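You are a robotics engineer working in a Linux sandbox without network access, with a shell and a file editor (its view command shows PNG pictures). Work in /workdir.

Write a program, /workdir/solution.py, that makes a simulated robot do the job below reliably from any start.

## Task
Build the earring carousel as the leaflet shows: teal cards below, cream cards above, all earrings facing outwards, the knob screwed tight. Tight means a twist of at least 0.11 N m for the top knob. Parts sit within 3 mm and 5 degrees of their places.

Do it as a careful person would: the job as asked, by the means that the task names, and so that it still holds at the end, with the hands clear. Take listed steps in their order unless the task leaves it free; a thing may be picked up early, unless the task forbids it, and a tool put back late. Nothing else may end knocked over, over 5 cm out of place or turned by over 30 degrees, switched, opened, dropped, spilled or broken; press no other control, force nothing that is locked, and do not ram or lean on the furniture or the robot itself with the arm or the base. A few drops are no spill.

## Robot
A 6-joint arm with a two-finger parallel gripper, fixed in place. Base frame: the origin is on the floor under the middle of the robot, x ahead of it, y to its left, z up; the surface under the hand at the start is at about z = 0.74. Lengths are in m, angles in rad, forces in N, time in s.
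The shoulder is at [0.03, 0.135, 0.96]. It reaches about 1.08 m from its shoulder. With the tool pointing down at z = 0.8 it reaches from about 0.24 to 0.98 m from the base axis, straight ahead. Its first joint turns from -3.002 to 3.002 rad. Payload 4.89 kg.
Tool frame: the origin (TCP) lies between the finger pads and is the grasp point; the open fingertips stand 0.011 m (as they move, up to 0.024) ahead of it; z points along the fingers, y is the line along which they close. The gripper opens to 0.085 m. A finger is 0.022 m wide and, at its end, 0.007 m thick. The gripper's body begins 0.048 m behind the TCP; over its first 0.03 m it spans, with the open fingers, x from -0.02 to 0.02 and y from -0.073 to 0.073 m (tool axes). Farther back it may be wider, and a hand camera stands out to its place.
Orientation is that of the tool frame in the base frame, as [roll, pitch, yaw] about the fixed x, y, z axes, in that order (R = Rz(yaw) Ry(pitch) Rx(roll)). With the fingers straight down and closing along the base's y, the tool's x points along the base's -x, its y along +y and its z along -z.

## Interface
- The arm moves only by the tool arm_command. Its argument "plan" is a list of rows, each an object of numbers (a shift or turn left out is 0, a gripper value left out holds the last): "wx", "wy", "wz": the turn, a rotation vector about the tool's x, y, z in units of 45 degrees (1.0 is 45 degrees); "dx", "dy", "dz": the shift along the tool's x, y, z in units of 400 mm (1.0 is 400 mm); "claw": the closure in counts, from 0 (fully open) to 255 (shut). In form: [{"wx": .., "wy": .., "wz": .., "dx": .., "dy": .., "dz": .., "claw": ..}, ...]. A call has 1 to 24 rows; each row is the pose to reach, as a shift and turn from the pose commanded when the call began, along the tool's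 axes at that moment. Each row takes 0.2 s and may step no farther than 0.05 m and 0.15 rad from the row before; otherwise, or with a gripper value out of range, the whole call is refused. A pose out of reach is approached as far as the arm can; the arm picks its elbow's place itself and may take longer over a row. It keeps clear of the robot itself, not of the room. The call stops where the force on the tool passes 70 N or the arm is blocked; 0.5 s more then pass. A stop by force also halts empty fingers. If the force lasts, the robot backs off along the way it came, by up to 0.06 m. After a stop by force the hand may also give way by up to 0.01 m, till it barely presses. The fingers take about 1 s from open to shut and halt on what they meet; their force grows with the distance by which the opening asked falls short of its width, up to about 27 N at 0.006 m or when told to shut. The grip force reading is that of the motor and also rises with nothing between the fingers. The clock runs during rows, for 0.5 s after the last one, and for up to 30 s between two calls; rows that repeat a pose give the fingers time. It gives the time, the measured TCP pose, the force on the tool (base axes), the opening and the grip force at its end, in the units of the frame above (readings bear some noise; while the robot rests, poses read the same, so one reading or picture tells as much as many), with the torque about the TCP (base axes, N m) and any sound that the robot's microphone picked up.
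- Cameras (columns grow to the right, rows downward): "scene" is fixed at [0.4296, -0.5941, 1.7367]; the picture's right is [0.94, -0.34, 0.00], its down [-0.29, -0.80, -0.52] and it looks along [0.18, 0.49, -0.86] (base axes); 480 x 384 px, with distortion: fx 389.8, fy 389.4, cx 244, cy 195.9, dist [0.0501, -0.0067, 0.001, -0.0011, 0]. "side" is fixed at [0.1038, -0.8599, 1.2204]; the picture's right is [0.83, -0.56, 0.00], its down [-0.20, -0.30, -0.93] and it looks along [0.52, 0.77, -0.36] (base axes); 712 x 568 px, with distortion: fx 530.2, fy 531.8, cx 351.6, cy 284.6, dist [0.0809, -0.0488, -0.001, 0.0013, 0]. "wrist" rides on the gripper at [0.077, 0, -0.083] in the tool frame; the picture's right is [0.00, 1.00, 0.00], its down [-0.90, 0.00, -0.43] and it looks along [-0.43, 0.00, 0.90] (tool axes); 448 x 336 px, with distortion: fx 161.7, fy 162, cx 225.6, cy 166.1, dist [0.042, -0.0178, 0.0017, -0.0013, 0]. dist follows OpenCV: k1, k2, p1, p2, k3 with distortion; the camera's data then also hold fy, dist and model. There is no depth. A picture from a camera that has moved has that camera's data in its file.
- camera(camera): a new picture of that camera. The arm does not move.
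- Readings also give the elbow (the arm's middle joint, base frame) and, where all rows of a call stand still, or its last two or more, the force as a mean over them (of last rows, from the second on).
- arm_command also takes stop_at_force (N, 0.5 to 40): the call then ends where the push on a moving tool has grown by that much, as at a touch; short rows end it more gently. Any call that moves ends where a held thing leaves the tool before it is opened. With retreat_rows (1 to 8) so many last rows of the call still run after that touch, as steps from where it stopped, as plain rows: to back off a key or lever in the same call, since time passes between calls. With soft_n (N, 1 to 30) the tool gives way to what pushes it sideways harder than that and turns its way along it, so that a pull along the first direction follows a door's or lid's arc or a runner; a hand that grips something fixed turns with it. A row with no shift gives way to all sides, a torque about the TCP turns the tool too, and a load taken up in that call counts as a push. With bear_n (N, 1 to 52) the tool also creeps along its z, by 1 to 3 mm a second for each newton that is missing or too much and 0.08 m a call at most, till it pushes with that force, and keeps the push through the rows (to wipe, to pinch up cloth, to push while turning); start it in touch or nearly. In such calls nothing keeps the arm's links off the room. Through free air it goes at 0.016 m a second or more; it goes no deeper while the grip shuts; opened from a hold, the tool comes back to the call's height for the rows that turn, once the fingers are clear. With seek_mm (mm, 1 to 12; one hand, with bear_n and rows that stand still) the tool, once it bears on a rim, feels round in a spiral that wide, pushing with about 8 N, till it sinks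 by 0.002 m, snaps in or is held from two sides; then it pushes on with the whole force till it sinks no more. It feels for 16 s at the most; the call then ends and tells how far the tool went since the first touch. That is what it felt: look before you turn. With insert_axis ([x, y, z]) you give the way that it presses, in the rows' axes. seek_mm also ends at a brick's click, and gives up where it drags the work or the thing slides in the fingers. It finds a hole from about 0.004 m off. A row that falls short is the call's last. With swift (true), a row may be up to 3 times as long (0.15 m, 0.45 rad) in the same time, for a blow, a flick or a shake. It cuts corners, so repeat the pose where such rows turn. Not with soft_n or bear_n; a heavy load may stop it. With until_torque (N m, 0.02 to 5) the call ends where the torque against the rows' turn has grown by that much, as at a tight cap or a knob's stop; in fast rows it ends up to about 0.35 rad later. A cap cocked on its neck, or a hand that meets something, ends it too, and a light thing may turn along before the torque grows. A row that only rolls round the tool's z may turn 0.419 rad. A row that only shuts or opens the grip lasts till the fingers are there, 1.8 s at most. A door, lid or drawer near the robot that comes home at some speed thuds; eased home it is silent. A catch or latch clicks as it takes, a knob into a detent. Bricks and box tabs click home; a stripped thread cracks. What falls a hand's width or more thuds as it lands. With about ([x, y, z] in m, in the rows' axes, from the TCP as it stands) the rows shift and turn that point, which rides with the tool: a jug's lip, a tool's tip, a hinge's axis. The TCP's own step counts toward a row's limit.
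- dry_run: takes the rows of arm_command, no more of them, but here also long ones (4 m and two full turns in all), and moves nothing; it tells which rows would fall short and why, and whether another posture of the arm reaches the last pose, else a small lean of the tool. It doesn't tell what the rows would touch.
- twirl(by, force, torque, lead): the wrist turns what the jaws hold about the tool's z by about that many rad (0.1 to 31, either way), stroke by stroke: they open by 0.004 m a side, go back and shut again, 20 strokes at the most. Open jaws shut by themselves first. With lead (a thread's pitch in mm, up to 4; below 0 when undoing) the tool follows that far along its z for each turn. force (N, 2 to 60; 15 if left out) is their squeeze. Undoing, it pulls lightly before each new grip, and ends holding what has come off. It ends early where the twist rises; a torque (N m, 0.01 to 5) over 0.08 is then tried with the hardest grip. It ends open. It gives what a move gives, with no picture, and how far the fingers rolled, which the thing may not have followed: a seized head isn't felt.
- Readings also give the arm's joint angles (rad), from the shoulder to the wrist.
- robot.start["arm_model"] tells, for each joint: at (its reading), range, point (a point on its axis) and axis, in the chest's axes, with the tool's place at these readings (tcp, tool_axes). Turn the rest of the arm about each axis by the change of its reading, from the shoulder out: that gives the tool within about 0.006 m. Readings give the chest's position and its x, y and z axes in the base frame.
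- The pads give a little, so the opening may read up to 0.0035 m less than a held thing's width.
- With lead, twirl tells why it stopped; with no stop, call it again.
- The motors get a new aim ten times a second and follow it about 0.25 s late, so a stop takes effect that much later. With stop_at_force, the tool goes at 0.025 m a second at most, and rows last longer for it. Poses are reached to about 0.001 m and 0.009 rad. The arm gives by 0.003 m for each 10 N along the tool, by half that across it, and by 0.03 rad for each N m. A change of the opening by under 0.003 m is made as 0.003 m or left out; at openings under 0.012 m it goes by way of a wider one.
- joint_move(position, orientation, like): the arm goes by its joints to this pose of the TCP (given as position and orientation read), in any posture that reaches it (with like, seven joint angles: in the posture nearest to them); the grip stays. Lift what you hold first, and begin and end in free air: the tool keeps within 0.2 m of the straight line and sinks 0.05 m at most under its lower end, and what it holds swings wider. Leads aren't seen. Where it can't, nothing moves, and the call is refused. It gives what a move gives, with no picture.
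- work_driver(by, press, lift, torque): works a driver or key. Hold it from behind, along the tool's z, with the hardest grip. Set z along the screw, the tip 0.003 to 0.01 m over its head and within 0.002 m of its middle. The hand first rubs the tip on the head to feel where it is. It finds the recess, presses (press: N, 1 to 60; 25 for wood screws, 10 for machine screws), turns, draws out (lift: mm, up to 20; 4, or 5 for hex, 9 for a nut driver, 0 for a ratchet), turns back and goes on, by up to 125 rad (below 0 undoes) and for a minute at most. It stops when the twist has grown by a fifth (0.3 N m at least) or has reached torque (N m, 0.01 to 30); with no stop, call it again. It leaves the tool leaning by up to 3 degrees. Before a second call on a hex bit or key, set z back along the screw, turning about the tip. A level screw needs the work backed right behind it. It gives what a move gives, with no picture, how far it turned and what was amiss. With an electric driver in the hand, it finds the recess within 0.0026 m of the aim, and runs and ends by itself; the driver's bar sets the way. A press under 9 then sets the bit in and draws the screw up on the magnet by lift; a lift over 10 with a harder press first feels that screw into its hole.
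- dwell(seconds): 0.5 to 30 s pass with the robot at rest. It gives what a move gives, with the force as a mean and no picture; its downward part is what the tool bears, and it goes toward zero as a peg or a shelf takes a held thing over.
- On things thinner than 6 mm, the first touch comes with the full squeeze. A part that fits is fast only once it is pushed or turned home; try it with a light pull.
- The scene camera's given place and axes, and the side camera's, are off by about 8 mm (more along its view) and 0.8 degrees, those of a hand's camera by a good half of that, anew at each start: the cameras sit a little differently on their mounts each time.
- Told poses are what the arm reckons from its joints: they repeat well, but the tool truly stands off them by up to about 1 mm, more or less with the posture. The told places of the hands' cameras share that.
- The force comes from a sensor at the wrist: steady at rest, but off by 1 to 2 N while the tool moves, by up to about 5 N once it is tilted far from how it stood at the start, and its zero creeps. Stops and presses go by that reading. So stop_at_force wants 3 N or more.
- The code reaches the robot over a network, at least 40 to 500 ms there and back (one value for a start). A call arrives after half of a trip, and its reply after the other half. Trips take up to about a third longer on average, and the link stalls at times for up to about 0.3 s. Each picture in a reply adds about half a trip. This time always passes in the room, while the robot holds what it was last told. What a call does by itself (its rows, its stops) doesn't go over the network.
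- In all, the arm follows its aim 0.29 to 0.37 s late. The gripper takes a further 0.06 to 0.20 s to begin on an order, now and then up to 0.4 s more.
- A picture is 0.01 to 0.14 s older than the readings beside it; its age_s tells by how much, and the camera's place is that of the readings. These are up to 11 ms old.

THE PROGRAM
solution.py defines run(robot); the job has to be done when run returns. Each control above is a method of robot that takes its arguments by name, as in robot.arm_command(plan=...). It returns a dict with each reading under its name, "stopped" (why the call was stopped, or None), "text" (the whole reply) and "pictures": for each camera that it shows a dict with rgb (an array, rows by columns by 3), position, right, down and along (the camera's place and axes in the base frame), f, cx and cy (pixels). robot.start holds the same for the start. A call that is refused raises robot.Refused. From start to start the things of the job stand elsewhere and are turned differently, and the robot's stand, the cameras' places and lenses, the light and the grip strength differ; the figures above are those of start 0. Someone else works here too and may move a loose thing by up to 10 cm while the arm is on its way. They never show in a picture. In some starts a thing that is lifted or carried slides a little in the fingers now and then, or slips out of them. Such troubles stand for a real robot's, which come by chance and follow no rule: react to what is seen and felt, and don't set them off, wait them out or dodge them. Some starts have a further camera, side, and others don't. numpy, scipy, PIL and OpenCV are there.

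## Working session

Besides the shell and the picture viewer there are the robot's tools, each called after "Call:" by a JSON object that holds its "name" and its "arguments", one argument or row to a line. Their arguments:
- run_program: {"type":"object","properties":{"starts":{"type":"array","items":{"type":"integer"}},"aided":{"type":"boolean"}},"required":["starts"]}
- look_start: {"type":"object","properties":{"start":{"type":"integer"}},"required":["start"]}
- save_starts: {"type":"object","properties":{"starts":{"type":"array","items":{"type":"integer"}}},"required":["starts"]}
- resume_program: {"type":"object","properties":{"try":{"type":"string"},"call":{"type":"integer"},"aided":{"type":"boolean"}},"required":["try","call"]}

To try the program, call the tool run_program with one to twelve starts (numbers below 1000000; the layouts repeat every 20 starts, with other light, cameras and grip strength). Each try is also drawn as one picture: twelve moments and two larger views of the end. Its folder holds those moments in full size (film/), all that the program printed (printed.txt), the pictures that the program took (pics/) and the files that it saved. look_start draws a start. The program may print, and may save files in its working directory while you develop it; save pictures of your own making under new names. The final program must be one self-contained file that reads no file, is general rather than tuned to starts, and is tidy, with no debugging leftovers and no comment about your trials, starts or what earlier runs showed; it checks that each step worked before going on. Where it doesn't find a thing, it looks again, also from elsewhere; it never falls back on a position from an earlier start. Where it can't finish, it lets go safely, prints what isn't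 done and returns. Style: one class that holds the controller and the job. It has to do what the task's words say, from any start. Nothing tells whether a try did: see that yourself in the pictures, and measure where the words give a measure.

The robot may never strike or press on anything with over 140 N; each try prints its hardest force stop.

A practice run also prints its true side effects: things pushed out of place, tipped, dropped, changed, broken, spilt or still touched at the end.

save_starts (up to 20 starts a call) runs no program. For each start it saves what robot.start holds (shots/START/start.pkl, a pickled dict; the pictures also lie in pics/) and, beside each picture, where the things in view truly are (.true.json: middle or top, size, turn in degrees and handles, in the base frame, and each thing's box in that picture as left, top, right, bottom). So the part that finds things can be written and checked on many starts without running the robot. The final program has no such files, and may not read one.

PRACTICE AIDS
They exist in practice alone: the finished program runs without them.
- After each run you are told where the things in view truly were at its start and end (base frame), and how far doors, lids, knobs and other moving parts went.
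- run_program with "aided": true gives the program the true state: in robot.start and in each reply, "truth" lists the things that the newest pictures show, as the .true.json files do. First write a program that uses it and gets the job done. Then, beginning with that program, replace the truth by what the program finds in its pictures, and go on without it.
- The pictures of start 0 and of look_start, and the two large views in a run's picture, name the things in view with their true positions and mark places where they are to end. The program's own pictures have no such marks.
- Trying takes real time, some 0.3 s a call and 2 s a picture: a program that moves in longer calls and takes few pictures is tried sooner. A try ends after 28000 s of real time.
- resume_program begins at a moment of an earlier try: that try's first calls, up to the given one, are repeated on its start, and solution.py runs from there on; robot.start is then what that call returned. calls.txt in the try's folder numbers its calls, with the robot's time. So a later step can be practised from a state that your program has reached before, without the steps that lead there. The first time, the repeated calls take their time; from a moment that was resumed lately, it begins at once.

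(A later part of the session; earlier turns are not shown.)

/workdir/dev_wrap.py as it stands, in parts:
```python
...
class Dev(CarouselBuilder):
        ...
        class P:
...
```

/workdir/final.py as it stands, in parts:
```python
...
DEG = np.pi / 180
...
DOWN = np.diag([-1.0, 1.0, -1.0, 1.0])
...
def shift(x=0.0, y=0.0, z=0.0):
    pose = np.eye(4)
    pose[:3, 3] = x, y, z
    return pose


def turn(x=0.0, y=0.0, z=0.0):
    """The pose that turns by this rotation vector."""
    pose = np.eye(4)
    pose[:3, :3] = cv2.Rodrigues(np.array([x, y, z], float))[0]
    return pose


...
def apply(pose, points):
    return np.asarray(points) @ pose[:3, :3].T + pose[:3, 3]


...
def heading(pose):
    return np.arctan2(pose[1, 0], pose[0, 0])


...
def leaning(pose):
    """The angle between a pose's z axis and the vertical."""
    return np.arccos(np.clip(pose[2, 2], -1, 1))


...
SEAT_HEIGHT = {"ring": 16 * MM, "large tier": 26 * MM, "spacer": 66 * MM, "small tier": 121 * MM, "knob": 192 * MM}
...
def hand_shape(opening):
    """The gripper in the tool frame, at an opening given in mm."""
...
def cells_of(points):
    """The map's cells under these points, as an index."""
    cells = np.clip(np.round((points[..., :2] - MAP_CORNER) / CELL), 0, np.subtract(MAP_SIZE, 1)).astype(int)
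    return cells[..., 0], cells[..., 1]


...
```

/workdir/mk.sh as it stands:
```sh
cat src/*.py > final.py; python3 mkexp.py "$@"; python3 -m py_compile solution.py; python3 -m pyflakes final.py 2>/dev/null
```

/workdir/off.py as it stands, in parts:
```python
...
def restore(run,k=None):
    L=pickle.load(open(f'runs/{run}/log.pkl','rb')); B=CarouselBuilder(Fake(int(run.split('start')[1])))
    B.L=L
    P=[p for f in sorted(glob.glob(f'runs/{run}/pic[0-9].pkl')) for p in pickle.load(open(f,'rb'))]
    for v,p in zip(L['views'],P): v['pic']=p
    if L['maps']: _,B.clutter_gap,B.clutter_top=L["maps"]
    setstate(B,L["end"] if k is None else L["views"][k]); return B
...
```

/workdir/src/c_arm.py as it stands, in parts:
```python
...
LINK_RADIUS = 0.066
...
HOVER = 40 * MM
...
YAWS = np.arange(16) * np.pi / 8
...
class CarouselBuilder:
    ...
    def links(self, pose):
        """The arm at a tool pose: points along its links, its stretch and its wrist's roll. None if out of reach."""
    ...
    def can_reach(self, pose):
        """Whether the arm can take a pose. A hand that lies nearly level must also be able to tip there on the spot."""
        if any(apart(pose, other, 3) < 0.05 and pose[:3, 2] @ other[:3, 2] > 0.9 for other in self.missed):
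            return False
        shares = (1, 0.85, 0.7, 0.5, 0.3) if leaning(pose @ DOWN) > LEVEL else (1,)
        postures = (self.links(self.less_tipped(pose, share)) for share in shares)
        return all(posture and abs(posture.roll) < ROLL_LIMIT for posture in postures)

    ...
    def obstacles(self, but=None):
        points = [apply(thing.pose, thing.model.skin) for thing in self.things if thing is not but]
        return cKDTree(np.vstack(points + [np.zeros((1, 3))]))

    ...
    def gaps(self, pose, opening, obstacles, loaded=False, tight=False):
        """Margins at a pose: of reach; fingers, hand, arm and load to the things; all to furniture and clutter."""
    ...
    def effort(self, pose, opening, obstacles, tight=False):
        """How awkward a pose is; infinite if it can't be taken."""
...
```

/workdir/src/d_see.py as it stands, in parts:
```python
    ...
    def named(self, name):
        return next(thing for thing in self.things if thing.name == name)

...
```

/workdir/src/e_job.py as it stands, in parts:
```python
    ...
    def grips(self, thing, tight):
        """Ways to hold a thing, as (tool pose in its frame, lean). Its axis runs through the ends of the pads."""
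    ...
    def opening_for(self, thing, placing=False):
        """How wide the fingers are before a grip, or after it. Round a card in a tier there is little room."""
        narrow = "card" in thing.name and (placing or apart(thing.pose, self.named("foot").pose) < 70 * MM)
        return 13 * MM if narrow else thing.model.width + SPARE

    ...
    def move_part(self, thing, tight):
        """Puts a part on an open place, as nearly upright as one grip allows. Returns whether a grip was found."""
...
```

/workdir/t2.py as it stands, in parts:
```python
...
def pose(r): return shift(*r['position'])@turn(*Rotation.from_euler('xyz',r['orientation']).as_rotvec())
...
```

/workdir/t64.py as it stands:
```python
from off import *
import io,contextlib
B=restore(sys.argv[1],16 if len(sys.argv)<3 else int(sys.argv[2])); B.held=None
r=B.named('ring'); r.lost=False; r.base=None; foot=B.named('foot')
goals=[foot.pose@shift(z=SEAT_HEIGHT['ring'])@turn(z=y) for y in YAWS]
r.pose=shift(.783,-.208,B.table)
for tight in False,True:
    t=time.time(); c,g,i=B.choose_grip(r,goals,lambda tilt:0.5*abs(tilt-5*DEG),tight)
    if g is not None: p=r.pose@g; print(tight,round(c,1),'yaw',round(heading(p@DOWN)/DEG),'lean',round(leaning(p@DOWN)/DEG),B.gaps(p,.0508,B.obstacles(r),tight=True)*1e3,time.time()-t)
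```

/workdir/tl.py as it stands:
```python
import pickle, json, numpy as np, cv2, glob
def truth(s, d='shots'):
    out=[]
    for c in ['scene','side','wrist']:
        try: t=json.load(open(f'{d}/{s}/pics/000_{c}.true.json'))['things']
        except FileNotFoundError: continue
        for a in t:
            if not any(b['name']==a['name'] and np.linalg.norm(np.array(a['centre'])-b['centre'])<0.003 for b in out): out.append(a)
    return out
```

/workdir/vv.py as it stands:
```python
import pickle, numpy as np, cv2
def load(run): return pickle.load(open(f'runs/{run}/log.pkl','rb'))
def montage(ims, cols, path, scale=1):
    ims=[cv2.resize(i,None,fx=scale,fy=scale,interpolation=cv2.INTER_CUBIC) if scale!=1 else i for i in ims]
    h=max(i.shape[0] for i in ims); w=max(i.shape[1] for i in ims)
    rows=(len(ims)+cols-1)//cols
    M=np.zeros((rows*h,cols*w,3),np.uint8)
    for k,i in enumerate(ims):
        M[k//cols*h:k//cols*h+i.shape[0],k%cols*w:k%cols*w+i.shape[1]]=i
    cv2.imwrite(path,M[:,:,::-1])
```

```bash
cd /workdir; sed -n 330,600p src/e_job.py; cat dev_wrap.py; cat off.py
```

```text
            return clear(pose, obstacles, hand.fingers) and np.isfinite(self.effort(pose, 0.0, obstacles, tight=True))

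        best = np.inf, None, None
        for (cost, frame), aside, tilt, yaw in product(self.strokes(thing), PUSH_ASIDES, PUSH_TILTS, YAWS[::4]):
            cost += 2 * abs(tilt) + abs(aside) / (10 * MM)
            if cost < best[0]:
                path = [frame @ pointing_at([run, aside, 0], yaw, tilt) for run in np.arange(-20 * MM, STROKE, 8 * MM)]
                beside = clear(path[0], own, np.vstack([hand.fingers, hand.body]))
                path = list(takewhile(passable, path)) if beside and not clear(path[3], own, hand.fingers) else []
                if len(path) > 3 and passable(shift(z=HOVER / 2) @ path[0]):
                    cost += 3 - len(path) / 4 + self.detour(path[0])
                    best = min(best, (cost, frame, path), key=lambda option: option[0])
        _, frame, path = best
        if path:
            self.tried.append(frame)
            self.travel(shift(z=HOVER / 2) @ path[0], 0.0)
            self.glide(path[0], 3 * MM, stop_at_force=3)
            self.glide(self.aim @ inverse(path[0]) @ path[-1], 4 * MM, stop_at_force=5)
            thing.pose, thing.lost = shift(*(self.aim - frame)[:2, 3]) @ thing.pose, True
            self.glide(shift(*-4 * MM * frame[:3, 0]) @ self.aim)
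            self.rise(HOVER)
        return bool(path)

    def overhang(self, card, goals, liking):
        """The best pose for a flat card with its top over the table's edge, to be taken to one of the goals from."""
        def cost(pose):
            card.pose = pose
            return self.choose_grip(card, goals, liking)[0]

        tipped = turn(y=QUARTER) @ turn(z=np.pi * (card.pose[2, 0] > 0))
        lying = resting(card.model, tipped, [0, 0, MM])
        start, room, best = card.pose, self.room(card), (np.inf, None)
        places = [self.edge @ shift(-FOOTHOLD, y) for y in np.arange(-0.475, 0.48, 0.025) * self.edge_length]
        places = [place for place in places if room[cells_of(apply(place, [-0.075, 0, 0]))] > 0.06]
        for skew, place in product(np.array([0, 15, -15]) * DEG, sorted(places, key=lambda place: apart(place, start))):
            total = 2 * apart(place, start) + 6 * abs(skew)
            for error in -7 * DEG, 7 * DEG:
                total += cost(place @ turn(z=skew + error) @ lying) / 2 if total < best[0] else np.inf
            best = min(best, (total, place @ turn(z=skew) @ lying), key=lambda option: option[0])
        card.pose = start
        return best[1]

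    def slide_card(self, card, goals, liking):
        """Slides a card that can't be gripped: into the open, up to the table's edge, and at last part way over it."""
        if apply(card.pose, card.model.skin)[:, 2].max() > self.table + 7 * MM:
            return self.poke(card)
        goal = self.overhang(card, goals, liking)
        if goal is None:
            goals = [rack.pose @ seat for rack, seat in self.rack_seats(card)]
            goal = self.overhang(card, goals, liking)
        spots = [np.array([0, y, z]) * MM for y in (0, -16, 16) for z in (34, 20, 48, 9, 59)]
        for _ in range(12 if goal is not None else 0):
            start, end = card.pose, apply(goal, card.model.centre)
            angle = wrap(np.arctan2(*goal[1::-1, 2]) - np.arctan2(*card.pose[1::-1, 2]))
            if np.linalg.norm(end - middle(card)) > RUN_UP + 25 * MM:
                moved = self.shove(card, self.route(card, middle(card), end - RUN_UP * self.edge[:3, 0]), spots)
            elif abs(angle) > 7 * DEG:
                moved = self.swivel(card, angle, spots)
            else:
                moved = self.shove(card, np.array([middle(card), end])[:, :2], spots[1:2])
            if moved:
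                planned = separation(start, card.pose)
                card.lost = not self.measure(card, [self.look_at([card], 0.2)], least=0.35)
                self.find_lost()
                if self.choose_grip(card, goals, liking)[1] is not None:
                    return True
            if not moved or separation(start, card.pose) < 0.3 * planned - 5 * MM:
                return self.poke(card)
        return False

    def fetch(self, thing, carrier, seats, liking):
        """Picks a thing up for one of a carrier's seats and returns that seat. Where no grip serves, moves it first."""
        for _ in range(8):
            self.find_lost()
            goals, card = [carrier.pose @ seat for seat in seats], "card" in thing.name
            for tight in False, True:
                if card or self.stands(thing):
                    _, grip, index = self.choose_grip(thing, goals, liking, tight)
                    if grip is not None:
                        self.pick(thing, grip)
                        return seats[index]
                if self.move_card(thing, tight) if card else self.move_part(thing, tight):
                    break
            else:
                if thing.base or not (self.slide_card(thing, goals, liking) if card else self.poke(thing)):
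                    break
        raise RuntimeError(f"there is no clear way to take the {thing.name}")

    def recover(self):
        """Empties the hand and brings it into free air after a setback."""
        thing = self.held
        if thing and self.gripping(thing):
            self.lift(SLOT_DEPTH)
            if "card" in thing.name:
                self.lay_flat()
            else:
                self.set_down(shift(*self.free_spots(thing)[0]) @ turn(z=heading(self.aim @ self.in_hand)))
                thing.lost = True
        else:
            if thing:
                self.held, thing.pose, thing.lost = None, self.aim @ self.in_hand, True
            self.set_opening(min(self.reading["width"] + SPARE, FULL_OPENING))
            if self.links(shift(z=HOVER) @ self.aim):
                self.rise(HOVER)

    # -------------------------------------------------------------------------------------------- the job

    def check_seated(self, thing):
        """Looks at a part that should be in its place. If it is not seen there, it counts as lost."""
        views = []
        for _ in range(3):
            views.append(self.look_at([thing], 0.2 + 0.8 * thing.model.radius, views))
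            self.measure(self.bearer(thing), views[-1:])
            if "tier" in thing.name:
                self.measure(thing, views[-1:], LOOSE * [0.03, 0.03, 0, 0, 0, 1])
            elif len(views) > 1 and "tier" in thing.base.name:
                self.scan_yaw(thing.base, views, 0.35)
            spread = SLACK if "card" in thing.name else [0.3 * MM, 0.3 * MM, 5 * MM, 0, 0, 0]
            motion, confirmed, expected = self.fit([thing], views[-1:], spread, (6, 3, 2, 2))
            off = step_between(thing.pose, motion @ thing.pose)
            in_place = np.linalg.norm(off[:3]) < 3 * MM and np.linalg.norm(off[3:]) < 5 * DEG
            if in_place and confirmed > 0.4 * expected + 4:
                return views[-1]
        thing.lost, thing.done = True, False
        raise RuntimeError(f"the {thing.name} is not seen in its place")

    def stack(self, name):
        """Threads a part onto the rod and lowers it all the way. The tiers' pockets are set parallel."""
        self.find_lost()
        thing, foot = self.named(name), self.named("foot")
        yaws = YAWS
        if name == "small tier":
            if not self.confirm(foot):
                self.find_again(foot)
            yaws = heading(self.named("large tier").pose) - heading(foot.pose) + QUARTER * np.arange(4)
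        seats = [shift(z=SEAT_HEIGHT[name]) @ turn(z=yaw) for yaw in yaws]
        off = min((step_between(foot.pose @ seat, thing.pose) for seat in seats), key=lambda step: abs(step[5]))
        if thing.base is foot and abs(off[2]) < 2 * MM and (name != "small tier" or abs(off[5]) < 2 * DEG):
            thing.pose = foot.pose @ shift(z=SEAT_HEIGHT[name]) @ turn(z=heading(thing.pose) - heading(foot.pose))
        else:
            seat = self.fetch(thing, foot, seats, lambda tilt: 0.5 * abs(tilt - 5 * DEG))
            goal = self.enter(foot, seat, foot.model.height - SEAT_HEIGHT[name], STUD_LENGTH + 4 * MM, ROUND_OFFSETS, 8)
            for _ in range(3):
                self.glide(self.holding_at(goal, -1 * MM), 10 * MM, stop_at_force=10)
                if self.held_height(goal) < 2.5 * MM:
                    break
            self.let_go(foot.pose @ seat, foot)
        self.check_seated(thing)

    def screw_knob(self):
        """Sets the knob on the stud and turns it tight."""
        def straight(tilt):
            return np.inf if tilt else 0.0

        self.find_lost()
        knob, foot = self.named("knob"), self.named("foot")
        seats = [shift(z=SEAT_HEIGHT["knob"]) @ turn(z=yaw) for yaw in YAWS]
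        if knob.base is foot:
            self.grasp(knob, self.choose_grip(knob, [knob.pose], straight)[1])
        else:
            self.enter(foot, self.fetch(knob, foot, seats, straight), foot.model.height - SEAT_HEIGHT["knob"], 4 * MM,
                       ROUND_OFFSETS, 4)
        self.held, knob.pose, knob.base = None, foot.pose @ seats[0], foot
        stops = 0
        for _ in range(8):
            self.reading = self.robot.twirl(by=25, force=15, torque=KNOB_TORQUE, lead=1.0)
            self.aim, self.opening = self.tool(), self.reading["width"]
            stops += "torque asked" in (self.reading["stopped"] or "")
            if stops == 2:
                break
        else:
            knob.lost = True
            raise RuntimeError("the knob does not get tight")
        self.rise(HOVER)
        self.check_seated(knob)

    def read_card(self, card):
        """Finds the front of a card in a slot. Returns false if that shows the card to stand on its head."""
        sides = []
        for card.pose in card.pose, card.pose @ turn(z=np.pi):
            face = self.face(card, self.check_seated(card))
            if pattern(face) > PRINTED:
                return lettering(face) > LETTERED
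            sides.append((pattern(face), card.pose))
        card.pose = max(sides, key=lambda side: side[0])[1]
        return True

    def uncover(self, tier):
        """Takes the small tier off the rod again if it is in the way of a tier's pockets."""
        cover = self.named("small tier")
        if cover.base and cover is not tier and (self.named("knob").base or not self.move_part(cover, False)):
            raise RuntimeError("the small tier is in the way")

    def hang_card(self, colour, tier_name):
        """Moves one card of a colour into a free pocket of a tier, earrings outwards."""
        def hanging():
            return card.base is tier and card.pose[:2, 0] @ (card.pose - tier.pose)[:2, 3] > 0

        self.find_lost()
        tier = self.named(tier_name)
        cards = [thing for thing in self.things if thing.name == f"{colour} card" and not thing.done]
        if not cards:
            raise RuntimeError(f"no {colour} card is left")
        card = max(cards, key=lambda card: (card.base is None or card.base.name != "rack", np.hypot(*card.pose[:2, 3])))
        for _ in range(4):
            inverted = card.base and not self.read_card(card)
            if hanging() and not inverted:
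                card.done = True
                return
            self.uncover(tier)
            if inverted:
                self.pick(card, self.choose_grip(card, [card.pose], abs, tight=True)[1])
                self.lay_flat()
            seat = self.fetch(card, tier, self.free_seats(tier, card), lambda tilt: abs(tilt - 30 * DEG) / 2)
            self.slot_in(tier, seat)
        raise RuntimeError(f"the {colour} card does not hang right")

    def review(self, colour, tier_name):
        """Looks over a tier's cards once more, and hangs again any that has come out."""
        for card in self.things:
            if card.name == f"{colour} card":
                if card.done:
                    self.check_seated(card)
                else:
                    self.hang_card(colour, tier_name)

    def add_small_tier(self):
        """Stacks the small tier and makes sure that nothing below it has suffered, while it can still come off."""
        if any(thing.name == "teal card" and not thing.done for thing in self.things):
            self.review(*TEAL)
        self.stack("small tier")
        self.review(*TEAL)
        twist = heading(self.named("small tier").pose) - heading(self.named("large tier").pose)
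        if abs(wrap(twist, QUARTER)) > 3 * DEG:
            raise RuntimeError("the tiers are not parallel")

    def build(self):
        steps = [("finding the parts", self.survey),
                 ("the ring", partial(self.stack, "ring")),
                 ("the large tier", partial(self.stack, "large tier")),
                 *[(f"teal card {k + 1}", partial(self.hang_card, *TEAL)) for k in range(4)],
                 ("the spacer", partial(self.stack, "spacer")),
                 ("the check of the teal cards", partial(self.review, *TEAL)),
                 ("the small tier", self.add_small_tier),
                 ("the knob", self.screw_knob),
                 *[(f"cream card {k + 1}", partial(self.hang_card, *CREAM)) for k in range(4)],
                 ("the check of the cream cards", partial(self.review, *CREAM)),
                 ("the last check of the teal cards", partial(self.review, *TEAL))]
        while steps and self.persist(*steps[0]):
            steps.pop(0)
        self.persist("clearing the hand", self.recover)
        print("Not done: " + ", ".join(name for name, _ in steps) if steps else "The carousel is built.")

    def persist(self, name, step):
        """Tries a step until it has worked, recovering from each setback. Returns whether it has."""
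        for attempt in range(ATTEMPTS):
            try:
                if attempt:
                    self.recover()
                step()
                return True
            except Exception as trouble:
                print(f"Setback at {name}: {trouble}.")
        return False


def run(robot):
    CarouselBuilder(robot).build()


# ---- development wrapper
import pickle, time, traceback, builtins
TN={'foot':'carousel foot','ring':'bearing ring','spacer':'spacer tube','knob':'top knob','rack':'card rack','teal card':'earring card','cream card':'earring card','other card':'earring card'}
np.set_printoptions(precision=1,suppress=True,linewidth=200)
class Dev(CarouselBuilder):
    def __init__(s,robot):
        s.st=None; s.skip=0; s.rng=np.random.default_rng(int(abs(robot.start['position'][0])*1e4)+EXP.get('seed',0)); s.cut=None; s.dropped={}
        if EXP.get('states'):
            s.st=st=min(EXP['states'],key=lambda e:np.linalg.norm(np.subtract(e['at'],robot.start['position'])))
            super().__init__(SimpleNamespace(start={**st['start'],**{k:v for k,v in robot.start.items() if k not in('pictures','arm_model','chest position')}}))
            s.things=[make(n,p,b) for n,p,b in st['things']]
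            for k,t in enumerate(s.things):
                t.base=None if t.base is None else s.things[t.base]; t.face=np.full((24,32,3),np.nan)
                t.done=bool(t.base) and 'tier' in t.base.name
                if "extra" in st: t.lost,t.done,t.face=st["extra"][k]; t.face=None if t.face is None else t.face.reshape(24,32,3)
            s.held=None if st['held'] is None else s.things[st['held']]; s.in_hand=st['in_hand']; s.mount=st['mount']; s.table=st['table']
            if st['resume']: s.aim=st['aim']; s.opening=st['opening']
            s.maps=st['maps']; _,s.clutter_gap,s.clutter_top=s.maps; s.edge=st["edge"]; s.edge_length=1.297; s.skip=st['skip']
            v=pinhole(st['start']['pictures']['wrist']); v.usable=v.valid; s.last_view=v
        else: super().__init__(robot)
        s.views=[]; s.f=open('log.txt','w'); s.truth=robot.start.get('truth',[]); s.calls=[]; s.states=[]
        class P:
            Refused=robot.Refused; start=robot.start
            def __getattr__(p,n):
                def call(**k):
                    if s.n>EXP.get('limit',700): raise SystemExit('call limit')
                    if n=='arm_command' and s.cut is not None:
                        cut,s.cut=s.cut,None; plan=k['plan']; j=int(cut*len(plan)); plan=(plan+plan[-1:]*2)[:min(j+3,24)]
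                        plan=[dict(r,claw=round(255*(1-(s.held.model.width+0.012)/0.085))) if i>=j else r for i,r in enumerate(plan)]
                        s.log('   INJECT',s.held.name,'row',j,'of',len(k['plan'])); robot.arm_command(plan=plan); s.n+=1
                        r=dict(robot.arm_command(plan=[dict(claw=255)]*3)); r['stopped']='stopped in row 0: the held thing left the tool'
                    else: r=getattr(robot,n)(**k)
                    s.truth=r.get('truth',s.truth)
                    if n=='camera': s.pic={a:b for a,b in r['pictures'][k['camera']].items()}
                    else:
                        s.calls.append((n,{a:b for a,b in k.items() if a!='plan'},{a:b for a,b in r.items() if a not in('text','pictures','arm_model')}))
                        if n=='arm_command' and 'out of reach' in r['text']: s.log('   SHORT',r['text'].split('out of reach')[1][:160],r['joint angles'])
                        if n=='arm_command' and (r['stopped'] or r.get('sound')): s.log('   STOP',list(k.values())[1:],str(r['stopped'])[11:52],r['position'],r['ft_force'],r['width'],r.get('sound',''))
                        if n not in('arm_command','twirl','dry_run'): s.log('  ',n,{a:b for a,b in k.items() if a!='plan'},{a:(b[:60] if a=='stopped' and b and n=='arm_command' else b) for a,b in r.items() if a not in('text','pictures','arm_model','truth','chest axes','chest position','elbow','joint angles','clock','orientation',"joints allow a turn about the tool's z of")})
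                    s.n+=1
                    if n=='twirl': s.log('   TEXT',r['stopped'],r['fingers rolled'],r.get('sound',''),[(a['name'][:5],a['centre'],a['yaw'],a.get('tilt')) for a in s.truth if a['name'] in('top knob','small tier','large tier','carousel foot')])
                    if n not in('camera','dry_run') and 'truth' in r: s.watch(r)
                    return r
                return call
        s.n=0; s.was=None; s.robot=P()
    def log(s,*a): builtins.print(f"[{s.n} {s.reading['clock']:.0f}s]",*a,file=s.f,flush=True)
    def err(s,t,pose=None):
        pose=t.pose if pose is None else pose
        c=apply(pose,[0,0,t.model.height/2]); m=[a for a in s.truth if a['name']==TN.get(t.name,t.name)]
        if not m: return ''
        a=min(m,key=lambda a:np.linalg.norm(np.array(a['centre'])-c))
        return f"err {(c-a['centre'])*1e3} yaw {wrap(heading(pose)-a['yaw']*DEG,QUARTER)/DEG if 'tier' in t.name or 'card' in t.name else 0:.1f} tilt {a.get('tilt')}"
    def watch(s,r):
        T=shift(*r['position'])@turn(*Rotation.from_euler('xyz',r['orientation']).as_rotvec())
        if not hasattr(s,'seen'): s.seen=[]
        for a in s.truth:
            c=np.array(a['centre']); m=[b for b in s.seen if b['name']==a['name']]; b=min(m,key=lambda b:np.linalg.norm(c-b['centre'])) if m else None
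            d=np.linalg.norm(c-b['centre']) if b else 9
            if d>0.03: s.seen.append(dict(a)); continue
            turned=abs(wrap((a['yaw']-b['yaw'])*DEG))/DEG if a.get('tilt',0)<30 else 0
            if d>0.0028 or abs(a.get('tilt',0)-b.get('tilt',0))>5 or turned>2.5:
                if np.linalg.norm(c-T[:3,3])>0.075 and not any(not t.base and np.linalg.norm(middle(t)-c)<0.05 and 'card' in t.name for t in s.things): s.log('   MOVED',a['name'],b['centre'],b['yaw'],b.get('tilt'),'->',a['centre'],a['yaw'],a.get('tilt'),'tool',r['position'])
                b.update(a)
        if s.held:
            t=s.held; m=[a for a in s.truth if a['name']==TN.get(t.name,t.name)]
            if m:
                c=apply(T@s.in_hand,[0,0,t.model.height/2]); a=min(m,key=lambda a:np.linalg.norm(np.array(a['centre'])-c))
                d=np.r_[apply(inverse(T),a['centre'])*1e3,a.get('tilt',0)]
                if s.was is None: s.was=d; s.t0=r['clock']
                elif np.abs(d-s.was)[:3].max()>1.6 or abs(d-s.was)[3]>2.5:
                    s.log('   SLIDE',t.name,'world',T[:3,:3]@(d-s.was)[:3],'tilt',s.was[3],'->',d[3],'at',a['centre'],'after',round(r['clock']-s.t0,1),'w',r['width']); s.was=d
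        else: s.was=None
    def state(s): return dict(things=[(t.name,t.pose,next((k for k,o in enumerate(s.things) if o is t.base),None)) for t in s.things],held=next((k for k,o in enumerate(s.things) if o is s.held),None),in_hand=s.in_hand,mount=s.mount,table=s.table,gains=s.gains,extra=[(t.lost,t.done,None) for t in s.things],step=getattr(s,'step',0),edge=s.edge,aim=s.aim,opening=s.opening,n=s.n)
    def snap(s):
        v=super().snap(); v.k=len(s.views); L=[t.name for t in s.things if t.lost]; L and L!=getattr(s,'L0',0) and s.log('  LOST',L,'v',v.k); s.L0=L; s.views.append(dict(pic=s.pic,tool=v.tool,width=s.reading['width'],truth=s.truth,tag=traceback.extract_stack()[-2].name,**s.state())); return v
    def fit(s,group,views,spread,reaches,pivot=None):
        r=super().fit(group,views,spread,reaches,pivot); s.lastfit=r; s.pivot=group[0].pose if pivot is None else pivot; return r
    def fitstr(s): return f"{s.lastfit[1]:.0f}/{s.lastfit[2]:.0f} move {step_between(s.pivot,s.lastfit[0]@s.pivot)*[1e3,1e3,1e3,57.3,57.3,57.3]}"
    def measure(s,thing,views,*a,**k):
        r=super().measure(thing,views,*a,**k); s.log('  measure',thing.name,'v',[v.k for v in views],r,s.fitstr(),s.err(thing)); return r
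    def check_hold(s,view):
        h=s.in_hand; b=s.fit([s.held],[view],np.zeros(6),(2,))[1]; r=super().check_hold(view); s.log('  hold','CHANGED' if not np.allclose(h,s.in_hand) else 'kept',b,s.held.name,'v',view.k,s.fitstr(),s.err(s.held)); return r
    def rise(s,*a,**k):
        if s.held and s.was is None: s.watch(s.reading)
        return super().rise(*a,**k)
    def check_seated(s,thing):
        r=super().check_seated(thing); s.log('  seated',thing.name,s.fitstr(),s.err(thing)); return r
    def spot(s,thing,views):
        r=super().spot(thing,views); s.log('  spot',thing.name,round(r[0],2),s.err(thing,r[1])); return r
    def calibrate(s,views):
        r=super().calibrate(views); s.log('  calib',round(r,2),step_between(CAMERA_MOUNT,s.mount)*1e3,round(s.table,4)); return r
    def survey(s):
        super().survey(); s.log('found',[t.name[0] for t in s.things if 'card' in t.name]); s.log('edge',s.edge[:2,3]*1e3,heading(s.edge)/DEG,s.edge_length); s.maps=(np.zeros(MAP_SIZE,bool),s.clutter_gap.astype(np.float32),s.clutter_top.astype(np.float32))
        for t in s.things[:8]: s.log('   ',t.name,s.err(t))
    def pick(s,thing,grip):
        P=thing.pose@grip; s.log('PICK',thing.name,'tilt',round(np.degrees(np.arcsin(-P[2,0]))),'gyaw',round(np.degrees(heading(grip@DOWN)),1),'roll',round(s.links(P).roll,1),'span',round(s.links(P).span,2),'gaps',s.gaps(P,thing.model.width+SPARE,s.obstacles(thing))*1e3)
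        r=super().pick(thing,grip); s.log('  picked w',s.reading['width'],s.err(thing,s.tool()@s.in_hand)); return r
    def enter(s,carrier,seat,*a,**k):
        goal=carrier.pose@seat; P=s.holding_at(goal); s.log('  ENTER roll',round(s.links(P).roll,1),'gaps',s.gaps(P,s.opening_for(s.held,True),s.obstacles(s.held))*1e3,'held',s.err(s.held,s.tool()@s.in_hand))
        r=super().enter(carrier,seat,*a,**k); s.log('  entered',step_between(carrier.pose@seat,r)[:2]*1e3,'h',round(s.held_height(r)*1e3,1),'F',s.reading['ft_force']); return r
    def feel_for_hole(s):
        z=s.tool()[2,3]; r=super().feel_for_hole(); s.log('  FEEL',r,round((s.tool()[2,3]-z)*1e3,1),s.reading['stopped'],s.reading['ft_force'],[a['centre'] for a in s.truth if a['name'] in('top knob','carousel foot')]); return r
    def persist(s,name,step):
        s.step=getattr(s,'step',-1)+1
        if s.step<s.skip or s.step>=s.skip+EXP.get('steps',99) or s.step not in EXP.get('only',range(99)): return True
        s.log('STEP',s.step,name)
        def logged():
            try: step()
            except RuntimeError: raise
            except Exception: s.log('BUG',traceback.format_exc()); raise
        r=super().persist(name,logged)
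        if not r and EXP.get('go on') and s.step:
            for t in s.things:
                if t.lost or 'card' in t.name and not t.base: t.lost=False; t.done=True
            return True
        return r
    def hover_over(s,carrier,seat,height):
        p=EXP.get('drops',{}).get('card' if 'card' in s.held.name else s.held.name,0)
        if not s.dropped.get(s.step) and s.rng.random()<p: s.cut=s.rng.uniform(*EXP.get('when',(0,1)))
        s.dropped[s.step]=True
        return super().hover_over(carrier,seat,height)
    def pstr(s,t): return f"at {(middle(t)-[0,0,s.table])*1e3} lean {leaning(t.pose)/DEG:.0f} x_up {t.pose[2,0]:.2f} top {np.arctan2(*t.pose[1::-1,2])/DEG:.0f} base {t.base and t.base.name} {s.err(t)}"
    def search(s,thing,views):
        t=time.process_time(); r=super().search(thing,views); s.log('  search',thing.name,[v.k for v in views],round(r,2),s.pstr(thing),'cpu',round(time.process_time()-t,1)); return r
    def locate(s,thing):
        super().locate(thing); s.log('  LOCATED',thing.name,s.pstr(thing))
    def face(s,card,view):
        s.lastface=super().face(card,view); return s.lastface
    def read_card(s,card):
        r=super().read_card(card); s.log('  read',r,'pattern',round(pattern(s.lastface),2),'lettering',round(float(lettering(s.lastface)),2)); return r
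    def drag(s,card,poses,holds):
        r=super().drag(card,poses,holds); s.log('  DRAG',r,len(poses),s.pstr(card)); return r
    def poke(s,card):
        b=s.pstr(card); r=super().poke(card); s.log('  POKE',r,r and (round(heading(s.poked[-1])/DEG),(s.poked[-1][:3,3]-[0,0,s.table])*1e3),'from',b[:60]); return r
    def rehearse(s,path):
        try: super().rehearse(path)
        except RuntimeError: s.log('  REHEARSE',path[-1][:3,3]*1e3,path[-1][:3,2],s.calls[-1][2].get('would fall short')); pickle.dump(path,open('path%d.pkl'%s.n,'wb')); raise
    def let_go(s,pose,base):
        s.log('  let go at',round(s.held_height(pose)*1e3,1),'F',s.reading['ft_force']); super().let_go(pose,base)
def run(robot):
    B=Dev(robot); t=time.time()
    globals()['print']=lambda *a:(B.log('PRINT',*a),builtins.print(*a))
    try: exec(EXP.get('code','B.build()'),{**globals(),'B':B})
    except BaseException: B.log(traceback.format_exc()); builtins.print(traceback.format_exc()[-300:])
    B.log('real',round(time.time()-t),'cpu',round(time.process_time()),'pics',len(B.views))
    P=[v.pop('pic') for v in B.views]
    for k in range(0,len(P),60): pickle.dump(P[k:k+60],open('pic%d.pkl'%(k//60),'wb'))
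    pickle.dump(dict(views=B.views,calls=B.calls,maps=getattr(B,'maps',None),end=B.state()),open('log.pkl','wb'))
import glob,pickle,time,sys
for f in sorted(glob.glob('src/*.py')): exec(compile(open(f).read() if f<'src/c' else '',f,'exec'))
exec(compile(''.join(open(f).read() for f in sorted(glob.glob('src/[c-y]_*.py'))),'cls','exec'))
from vv import montage
from tl import truth
np.set_printoptions(precision=2,suppress=True,linewidth=170)
class Fake:
    def __init__(s,start): s.start=pickle.load(open(f'shots/{start%20}/start.pkl','rb'))
    def camera(s,camera): return {'pictures':{'wrist':s.pic}}
def replay(B,e):
    B.robot.pic=e['pic']; B.tool=lambda:e['tool']; B.reading=dict(B.reading,width=e.get('width',0.085)); v=B.snap(); v.tag=e['tag']; v.e=e; return v
def draw(B,v,things=None,scale=3):
    im=cv2.resize(np.clip(v.rgb,0,255).astype(np.uint8),None,fx=scale,fy=scale,interpolation=cv2.INTER_CUBIC)
    for t in things or B.things:
        pose=inverse(B.camera(v))@t.pose
        for pts,n,mat in visible_edges(v,t.model,pose,B.in_the_way(v,t)):
            px=project(v,apply(pose,pts)); miss,found=find_edges(v,px,n,mat,2)
            for p,m,f in zip(px,miss,found):
                cv2.circle(im,tuple(np.round((p+.5)*scale-.5).astype(int).tolist()),1,(0,255,0) if f and abs(m)<.9 else (255,0,0),-1)
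    return im
TN={'foot':'carousel foot','ring':'bearing ring','spacer':'spacer tube','knob':'top knob','rack':'card rack','teal card':'earring card','cream card':'earring card','other card':'earring card'}
def err(name,pose,T):
    c=apply(pose,[0,0,SHAPES[name].height/2]); m=[t for t in T if t['name']==TN.get(name,name)]
    if not m: return None
    t=min(m,key=lambda t:np.linalg.norm(np.array(t['centre'])-c))
    e=np.r_[(c-t['centre'])*1e3, wrap(heading(pose)-t['yaw']*DEG,QUARTER)/DEG if ('tier' in name or 'card' in name or name=='rack') else 0]
    return e.round(1)
def new(name,pose=None): return SimpleNamespace(name=name,model=SHAPES[name],pose=np.eye(4) if pose is None else pose)
def restore(run,k=None):
    L=pickle.load(open(f'runs/{run}/log.pkl','rb')); B=CarouselBuilder(Fake(int(run.split('start')[1])))
    B.L=L
    P=[p for f in sorted(glob.glob(f'runs/{run}/pic[0-9].pkl')) for p in pickle.load(open(f,'rb'))]
    for v,p in zip(L['views'],P): v['pic']=p
    if L['maps']: _,B.clutter_gap,B.clutter_top=L["maps"]
    setstate(B,L["end"] if k is None else L["views"][k]); return B
def setstate(B,e):
    B.things=[make(n,p,b) for n,p,b in e['things']]
    for t in B.things: t.base=None if t.base is None else B.things[t.base]
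    B.held=None if e['held'] is None else B.things[e['held']]; B.in_hand=e['in_hand']; B.mount=e['mount']; B.table=e['table']; B.gains=e.get('gains',B.gains); B.aim=e['aim']; B.opening=e["opening"]; B.edge=e.get("edge",B.edge); B.edge_length=1.297
    for t,x in zip(B.things,e.get("extra",[])): t.lost,t.done,t.face=x; t.face=None if t.face is None else t.face.reshape(24,32,3)
def view(B,k): return replay(B,B.L['views'][k])
```

```bash
cd /workdir; cat > t65.py <<'E'
from off import *
B=restore('072_start50426',16); B.held=None
r=B.named('ring'); r.lost=False; r.base=None; foot=B.named('foot')
r.pose=shift(.783,-.208,B.table); ob=B.obstacles(r)
print(B.edge)
R=[]
for g,t in B.grips(r,True):
    p=r.pose@g
    if not B.can_reach(p): continue
    G=B.gaps(p,.0508,ob,tight=True); G0=B.gaps(p,.0508,ob)
    post=B.links(p); hand=hand_shape(51)
    def tc(P,k,rad=0):
        c=cells_of(P); l=cells_of(P+k*np.outer(P[:,2]-B.table,B.edge[:3,0]))
        return (np.maximum(np.maximum(B.clutter_gap[c],B.clutter_gap[l]),P[:,2]-B.clutter_top[c]).min()-rad)*1e3
    R.append((G[:-1].min(),round(heading(p@DOWN)/DEG),round(t/DEG),(G*1e3).round(),[round(tc(apply(p,np.vstack([hand.fingers,hand.body])),k)) for k in (0,.25,.35)],[round(tc(post.points,k,LINK_RADIUS)) for k in (0,.25,.35)]))
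for x in sorted(R,key=lambda x:-x[0])[:25]: print(*x[1:])
E
python3 t65.py; cat src/d_see.py | sed -n 1,483p | grep -n "clutter" 
```

```text
[[-1.    0.    0.    0.22]
 [-0.   -1.    0.   -0.2 ]
 [ 0.    0.    1.    0.74]
 [ 0.    0.    0.    1.  ]]
68 0 [ 20.  20.  20.  20.  20.  11. -32.] [-49, -32, -28] [-58, -2, 22]
90 0 [ 20.  20.  20.  20.  20.  11. -32.] [-38, -32, -32] [-58, -2, 22]
112 0 [ 20.  20.  20.  20.  20.  11. -16.] [-36, -16, -13] [-58, -2, 22]
135 0 [ 20.  20.  16.  20.  20.  11. -36.] [-68, -36, -24] [-58, -2, 22]
-113 0 [ 20.  20.  20.  20.  20.  11. -32.] [-49, -32, -28] [-58, -2, 22]
-90 0 [ 20.  20.  20.  20.  20.  11. -32.] [-38, -32, -32] [-58, -2, 22]
-67 0 [ 20.  20.  20.  20.  20.  11. -16.] [-28, -16, -13] [-58, -2, 22]
-45 0 [ 20.  20.  16.  20.  20.  11. -16.] [-42, -16, -4] [-58, -2, 22]
-23 0 [ 20.  19.  14.  20.  20.  11. -20.] [-38, -20, -13] [-58, -2, 22]
45 7 [ 20.  20.  12.  20.  20.  11. -28.] [-44, -28, -24] [-34, 20, 43]
68 7 [ 20.  20.  20.  20.  20.  11. -32.] [-48, -32, -28] [-42, 13, 36]
90 7 [ 20.  20.  20.  20.  20.  11. -36.] [-46, -36, -32] [-54, 2, 25]
112 7 [ 20.  20.  13.  20.  20.  11. -20.] [-40, -20, -16] [-70, -7, 16]
135 7 [ 20.  20.  16.  20.  20.  11. -48.] [-75, -48, -36] [-82, -15, 8]
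180 7 [ 20.  19.  12.  20.  20.  11. -32.] [-42, -32, -32] [-79, -26, -2]
-113 7 [ 20.  20.  20.  20.  20.  11. -32.] [-52, -32, -24] [-48, -5, 18]
-90 7 [ 20.  20.  20.  20.  20.  11. -28.] [-29, -28, -24] [-40, 2, 25]
-67 7 [ 20.  20.  20.  16.  20.  11. -13.] [-23, -13, -13] [-35, 14, 37]
0 -8 [ 20.  19.  13.  20.  20.  11. -30.] [-43, -28, -24] [-79, -30, -6]
68 -8 [ 20.  20.  19.  20.  20.  11. -32.] [-48, -32, -24] [-46, -3, 15]
90 -8 [ 20.  20.  20.  20.  20.  11. -24.] [-28, -24, -24] [-40, 4, 26]
112 -8 [ 20.  20.  20.  13.  20.  11. -13.] [-32, -13, -13] [-32, 15, 38]
-135 -8 [ 20.  20.  12.  19.  20.  11. -28.] [-40, -28, -24] [-30, 23, 43]
-113 -8 [ 20.  20.  20.  20.  20.  11. -32.] [-48, -32, -28] [-42, 14, 37]
-90 -8 [ 20.  20.  20.  20.  20.  11. -36.] [-49, -36, -32] [-54, 2, 25]
227:    def map_clutter(self, views):
243:        self.clutter_top = ndimage.maximum_filter(top, 2 * int((ROOM + LINK_RADIUS / 2) / CELL) + 1)
244:        self.clutter_gap = -depth_within(unknown)
284:        self.map_clutter(views)
293:        self.map_clutter(views)
340:            foreign |= ((self.clutter_gap < 0) & (self.clutter_top > height))[cells_at(height)]
```

```bash
cd /workdir; python3 t64.py 072_start50426; cat > t66.py <<'E'
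from off import *
B=restore('072_start50426',16); B.held=None
r=B.named('ring'); r.lost=False; r.base=None; foot=B.named('foot')
r.pose=shift(.783,-.208,B.table); ob=B.obstacles(r)
goals=[foot.pose@shift(z=SEAT_HEIGHT['ring'])@turn(z=y) for y in YAWS]
for g,t in B.grips(r,True):
    p=r.pose@g
    e=B.effort(p,B.opening_for(r),ob,True)
    if np.isfinite(e): print(round(heading(p@DOWN)/DEG),round(t/DEG),e,B.can_reach(shift(z=HOVER)@p),min(B.effort(x@g,B.opening_for(r,True),ob,True) for x in goals), B.opening_for(r))
E
python3 t66.py; sed -n 220,300p src/d_see.py
```

```text
23 0 7.074771886125468 True inf 0.0508
112 -8 6.149938276603227 True inf 0.0508
-67 7 5.857231854333951 True inf 0.0508
-45 7 4.008032832616204 True inf 0.0508
-23 7 5.957856700676937 True inf 0.0508
        values, confirmed, expected = align(sights, spread, (5, 3, 2, 2))
        for k, thing in enumerate(self.things):
            thing.pose = stand(k, values)
        self.mount = self.mount @ nudge(values[:6])
        self.table += values[6]
        return confirmed / (expected + 1)

    def map_clutter(self, views):
        """Maps all else that stands on the table, as columns that reach as high as the views can't rule out."""
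        bare, seen = self.map_table(views)
        regions = ndimage.label(bare > 0)[0]
        points = MAP_POINTS[regions == 1 + np.bincount(regions.ravel())[1:].argmax()]
        self.map_edge(points, views)
        known = np.zeros(MAP_SIZE, bool)
        for thing in self.things:
            known[cells_of(apply(thing.pose, thing.model.skin))] = True
        top_area = hull_of(np.vstack([points, 1.1 * points])) & (self.beyond_edge(MAP_POINTS) < 0)
        unknown = top_area & (seen > 0) & (bare == 0) & (ndimage.distance_transform_edt(~known) > 5)
        unknown = ndimage.binary_opening(unknown, iterations=2)
        standing, top = unknown, np.zeros(MAP_SIZE)
        for height in np.arange(0.02, TALLEST, 0.02):
            top[standing] = self.table + height
            standing = standing & (self.map_table(views, height)[0] == 0)
        self.clutter_top = ndimage.maximum_filter(top, 2 * int((ROOM + LINK_RADIUS / 2) / CELL) + 1)
        self.clutter_gap = -depth_within(unknown)

    def map_edge(self, points, views):
        """Finds the table's edge that faces the robot: its middle, with x pointing off the table, and its length."""
        corners = cv2.boxPoints(cv2.minAreaRect(points.astype(np.float32))).astype(float)
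        middles = (corners + np.roll(corners, 1, axis=0)) / 2
        outward = unit(middles - corners.mean(axis=0))
        side = np.argmin(outward @ corners.mean(axis=0))
        self.edge = shift(*middles[side], self.table) @ turn(z=np.arctan2(*outward[side, ::-1]))
        self.edge_length = np.linalg.norm(corners[side] - corners[side - 1])
        # Seen from beyond the edge, the table's side looks like more of its top.
        above = [view for view in views if self.beyond_edge(self.camera(view)[:3, 3]) < 0]
        self.edge = self.edge @ shift(self.beyond_edge(points[self.map_table(above)[0][cells_of(points)] > 0]).max())
        motion = self.fit([make("table edge", self.edge)], above, [6 * MM, 0, 0, 0, 0, 1 * DEG], (6, 3, 2))[0]
        self.edge = motion @ self.edge

    def read_rack(self, rack):
        """Adds the cards that stand in a rack, and tells their colours from a look at their faces."""
        if rack.pose[:2, 0] @ rack.pose[:2, 3] > 0:
            rack.pose = rack.pose @ turn(z=np.pi)
        cards = [make("teal card", rack.pose @ seat, rack) for seat in rack.model.seats]
        self.things += cards
        views = []
        while cards and len(views) < 3:
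            views.append(self.look_at(cards, 0.26, views))
            self.measure(rack, views)
            for card in cards:
                colours = self.colours(card, views)
                score, colour = max((likeness(colours, colour), colour) for colour in ("teal", "cream"))
                card.name = f"{colour} card" if score > 0.3 and len(colours) > 40 else "other card"
                card.model = SHAPES[card.name] if len(colours) > 40 else card.model
            cards = [card for card in cards if len(self.colours(card, views)) <= 40]

    def survey(self):
        """Finds all the parts and whatever else is on the table, and calibrates the camera on the way."""
        self.things = []
        views = self.sweep()
        self.discover(["foot", "large tier", "small tier"], views, 0.15)
        self.calibrate(views)
        self.discover(["rack", "rack"], views, 0.5)
        self.map_clutter(views)
        close = []
        for _ in range(3):
            close.append(self.look_at([self.named("large tier")], 0.26, close))
        for tier in self.named("large tier"), self.named("small tier"):
            self.scan_yaw(tier, sorted(views + close, key=lambda view: -self.showing(view, tier))[:2])
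        if self.calibrate(views + close) < 0.7:
            raise RuntimeError("the pictures do not agree with each other")
        self.discover(["ring", "spacer", "knob"], views, 0.3)
        self.map_clutter(views)
        for rack in [thing for thing in self.things if thing.name == "rack"]:
            self.read_rack(rack)

    def named(self, name):
        return next(thing for thing in self.things if thing.name == name)

    def confirm(self, thing):
```

```bash
cd /workdir; cat >> t66.py <<'E'
print([(t.name,(t.pose[:3,3]*1e3).round()) for t in B.things[:8]])
for g,t in list(B.grips(r,True))[:3]:
    for x in goals[::4]: print(B.can_reach(x@g),B.gaps(x@g,.0508,ob)*1e3)
E
python3 t66.py | tail -14
```

```text
-23 7 5.957856700676937 True inf 0.0508
[('foot', array([ 584., -197.,  740.])), ('small tier', array([ 618., -365.,  740.])), ('large tier', array([518., -15., 740.])), ('rack', array([740.,  13., 740.])), ('rack', array([ 729., -431.,  740.])), ('ring', array([ 783., -208.,  740.])), ('spacer', array([665., -51., 740.])), ('knob', array([ 432., -296.,  740.]))]
True [ 20.    11.06   1.61 -25.54  14.52  20.    20.  ]
True [ 20.    11.06   1.95 -25.54  14.52  20.    20.  ]
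True [ 20.    11.06   1.95 -25.54  14.52  20.    20.  ]
True [ 20.    11.06   1.95 -25.54  14.52  20.    20.  ]
True [20.   10.97  1.13 -2.41  5.02 20.   20.  ]
True [20.   10.97  1.13 -2.41  5.02 20.   20.  ]
True [20.   10.97  1.06 -2.76  5.02 20.   20.  ]
True [20.   10.97  1.13 -2.41  5.02 20.   20.  ]
True [20.   10.97  1.06 -2.76 20.   20.   20.  ]
True [20.   10.97  1.18 -2.41 20.   20.   20.  ]
True [20.   10.97  1.18 -2.41 20.   20.   20.  ]
True [20.   10.97  1.18 -2.41 20.   20.   20.  ]
```

```bash
cd /workdir; cat > t64.py <<'E'
from off import *
B=restore(sys.argv[1],16); B.held=None
r=B.named('ring'); r.lost=False; r.base=None; foot=B.named('foot')
for xy in (.783,-.208),(.79,-.2),(.795,-.22),(.80,-.21),(.775,-.23),(.81,-.19):
  r.pose=shift(*xy,B.table)
  def pick(t,g):
    p=t.pose@g; print(xy,tight,'yaw',round(heading(p@DOWN)/DEG),'lean',round(leaning(p@DOWN)/DEG),B.gaps(p,.0508,B.obstacles(r),tight=True)*1e3,B.gaps(p,.0508,B.obstacles(r))[-1]*1e3,round(time.time()-t0,1))
  B.pick=pick; B.set_down=lambda g:None
  for tight in False,True:
    t0=time.time()
    if B.move_part(r,tight): break
  else: print(xy,'none')
E
python3 t64.py 072_start50426; ls runs/071_start50426; cat runs/071_start50426/printed.txt
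```

```text
(0.783, -0.208) True yaw -45 lean 7 [20.   20.   16.2   8.98 20.   10.53 -4.  ] -32.249029725790024 0.9
(0.79, -0.2) True yaw -67 lean 7 [20.   20.   20.   19.4  20.   10.53 -8.  ] -34.75900216400623 0.9
(0.795, -0.22) none
(0.8, -0.21) none
(0.775, -0.23) True yaw 0 lean 7 [20.   10.86 16.85  5.94 20.   10.53  4.  ] -28.00000086426735 0.9
(0.81, -0.19) True yaw -90 lean 15 [ 20.    20.     7.6   20.    20.    10.46 -12.  ] -24.331049993634224 0.8
calls.txt
film
film.png
pics
printed.txt
solution.py
Setback at the ring: the ring is not where it was.
Setback at the ring: the arm stopped in row 21: the held thing left the tool; the commanded pose is now the measured one.
Setback at the ring: the fingers did not close on the ring.
Setback at the ring: there is no clear way to take the ring.
Setback at the ring: there is no clear way to take the ring.
Setback at the ring: there is no clear way to take the ring.
Setback at the ring: there is no clear way to take the ring.
Setback at the ring: there is no clear way to take the ring.
Not done: the ring, the large tier, teal card 1, teal card 2, teal card 3, teal card 4, the spacer, the check of the teal cards, the small tier, the knob, cream card 1, cream card 2, cream card 3, cream card 4, the check of the cream cards
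```

```bash
cd /workdir; cat mkexp.py; sh mk.sh "dict(limit=1500)" 072_start7313:58:9; grep -n "" runs/071_start50426/calls.txt | sed -n 55,110p | cut -c1-150
```

```text
# usage: mk.sh "dict(drops={'card':1},steps=2)" run:view:skip[:s]   (":s" = from scratch, not resumed)
import sys,pickle,zlib,base64,numpy as np
exp=eval(sys.argv[1]) if len(sys.argv)>1 else {}
states=[]
for a in sys.argv[2:]:
    p=a.split(':'); L=pickle.load(open(f'runs/{p[0]}/log.pkl','rb')); V=L['views']
    n=int(p[0].split('start')[1])
    st0=pickle.load(open(f'shots/{n if n<20 else n%20}/start.pkl','rb'))
    scratch=len(p)>3
    k=int(p[1]) if p[1] else next(k for k,v in enumerate(V) if v['tag'] in('pick','grasp'))
    e={a:b for a,b in V[k].items() if a not in('pic','truth')}
    e['start']={'pictures':{'wrist':st0['pictures']['wrist']},'arm_model':st0['arm_model'],'chest position':st0['chest position']}
    e['maps']=tuple(m if m.dtype==bool else m.astype(np.float16).astype(np.float32) for m in L['maps']); e['resume']=not scratch
    e['at']=st0['position'] if scratch else e['tool'][:3,3]; e['skip']=int(p[2]) if p[2] else e['step']
    print(a,'view',k,'call',e['n'],'skip',e['skip']); states.append(e)
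exp['states']=states
open('solution.py','w').write(open('final.py').read()+'\nimport pickle,zlib,base64\nEXP=pickle.loads(zlib.decompress(base64.b64decode(%r)))\n'%base64.b64encode(zlib.compress(pickle.dumps(exp)))+open('dev_wrap.py').read())
072_start7313:58:9 view 58 call 255 skip 9
55:55 145.7 s dry_run
56:56 149.5 s arm_command
57:57 149.8 s camera
58:58 150.5 s dry_run
59:59 152.7 s arm_command
60:60 153.2 s camera
61:61 154.7 s arm_command
62:62 157.1 s arm_command
63:63 159.3 s arm_command
64:64 161.4 s arm_command
65:65 161.8 s camera
66:66 162.8 s dry_run
67:67 168.1 s arm_command
68:68 170.3 s arm_command
69:69 171.6 s arm_command
70:70 172.5 s dry_run
71:71 175.3 s arm_command
72:72 175.6 s camera
73:73 177.5 s dry_run
74:74 179.9 s arm_command
75:75 180.3 s camera
76:76 183.0 s dry_run
77:77 187.2 s arm_command
78:78 187.6 s camera
79:79 190.8 s dry_run
80:80 193.8 s arm_command
81:81 194.1 s camera
82:82 197.8 s dry_run
83:83 200.3 s arm_command
84:84 200.7 s camera
85:85 201.4 s dry_run
86:86 204.8 s arm_command
87:87 205.1 s camera
88:88 205.8 s dry_run
89:89 209.0 s arm_command
90:90 209.4 s camera
91:91 210.2 s dry_run
92:92 213.6 s arm_command
93:93 213.9 s camera
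94:94 214.7 s dry_run
95:95 218.1 s arm_command
96:96 218.5 s camera
97:97 219.4 s dry_run
98:98 223.9 s arm_command
99:99 224.3 s camera
100:100 225.1 s dry_run
101:101 228.4 s arm_command
102:102 228.8 s camera
103:103 229.6 s dry_run
104:104 232.5 s arm_command
105:105 232.9 s camera
106:106 233.7 s dry_run
107:107 236.9 s arm_command
108:108 237.2 s camera
109:109 248.9 s dry_run
110:110 254.5 s arm_command
```

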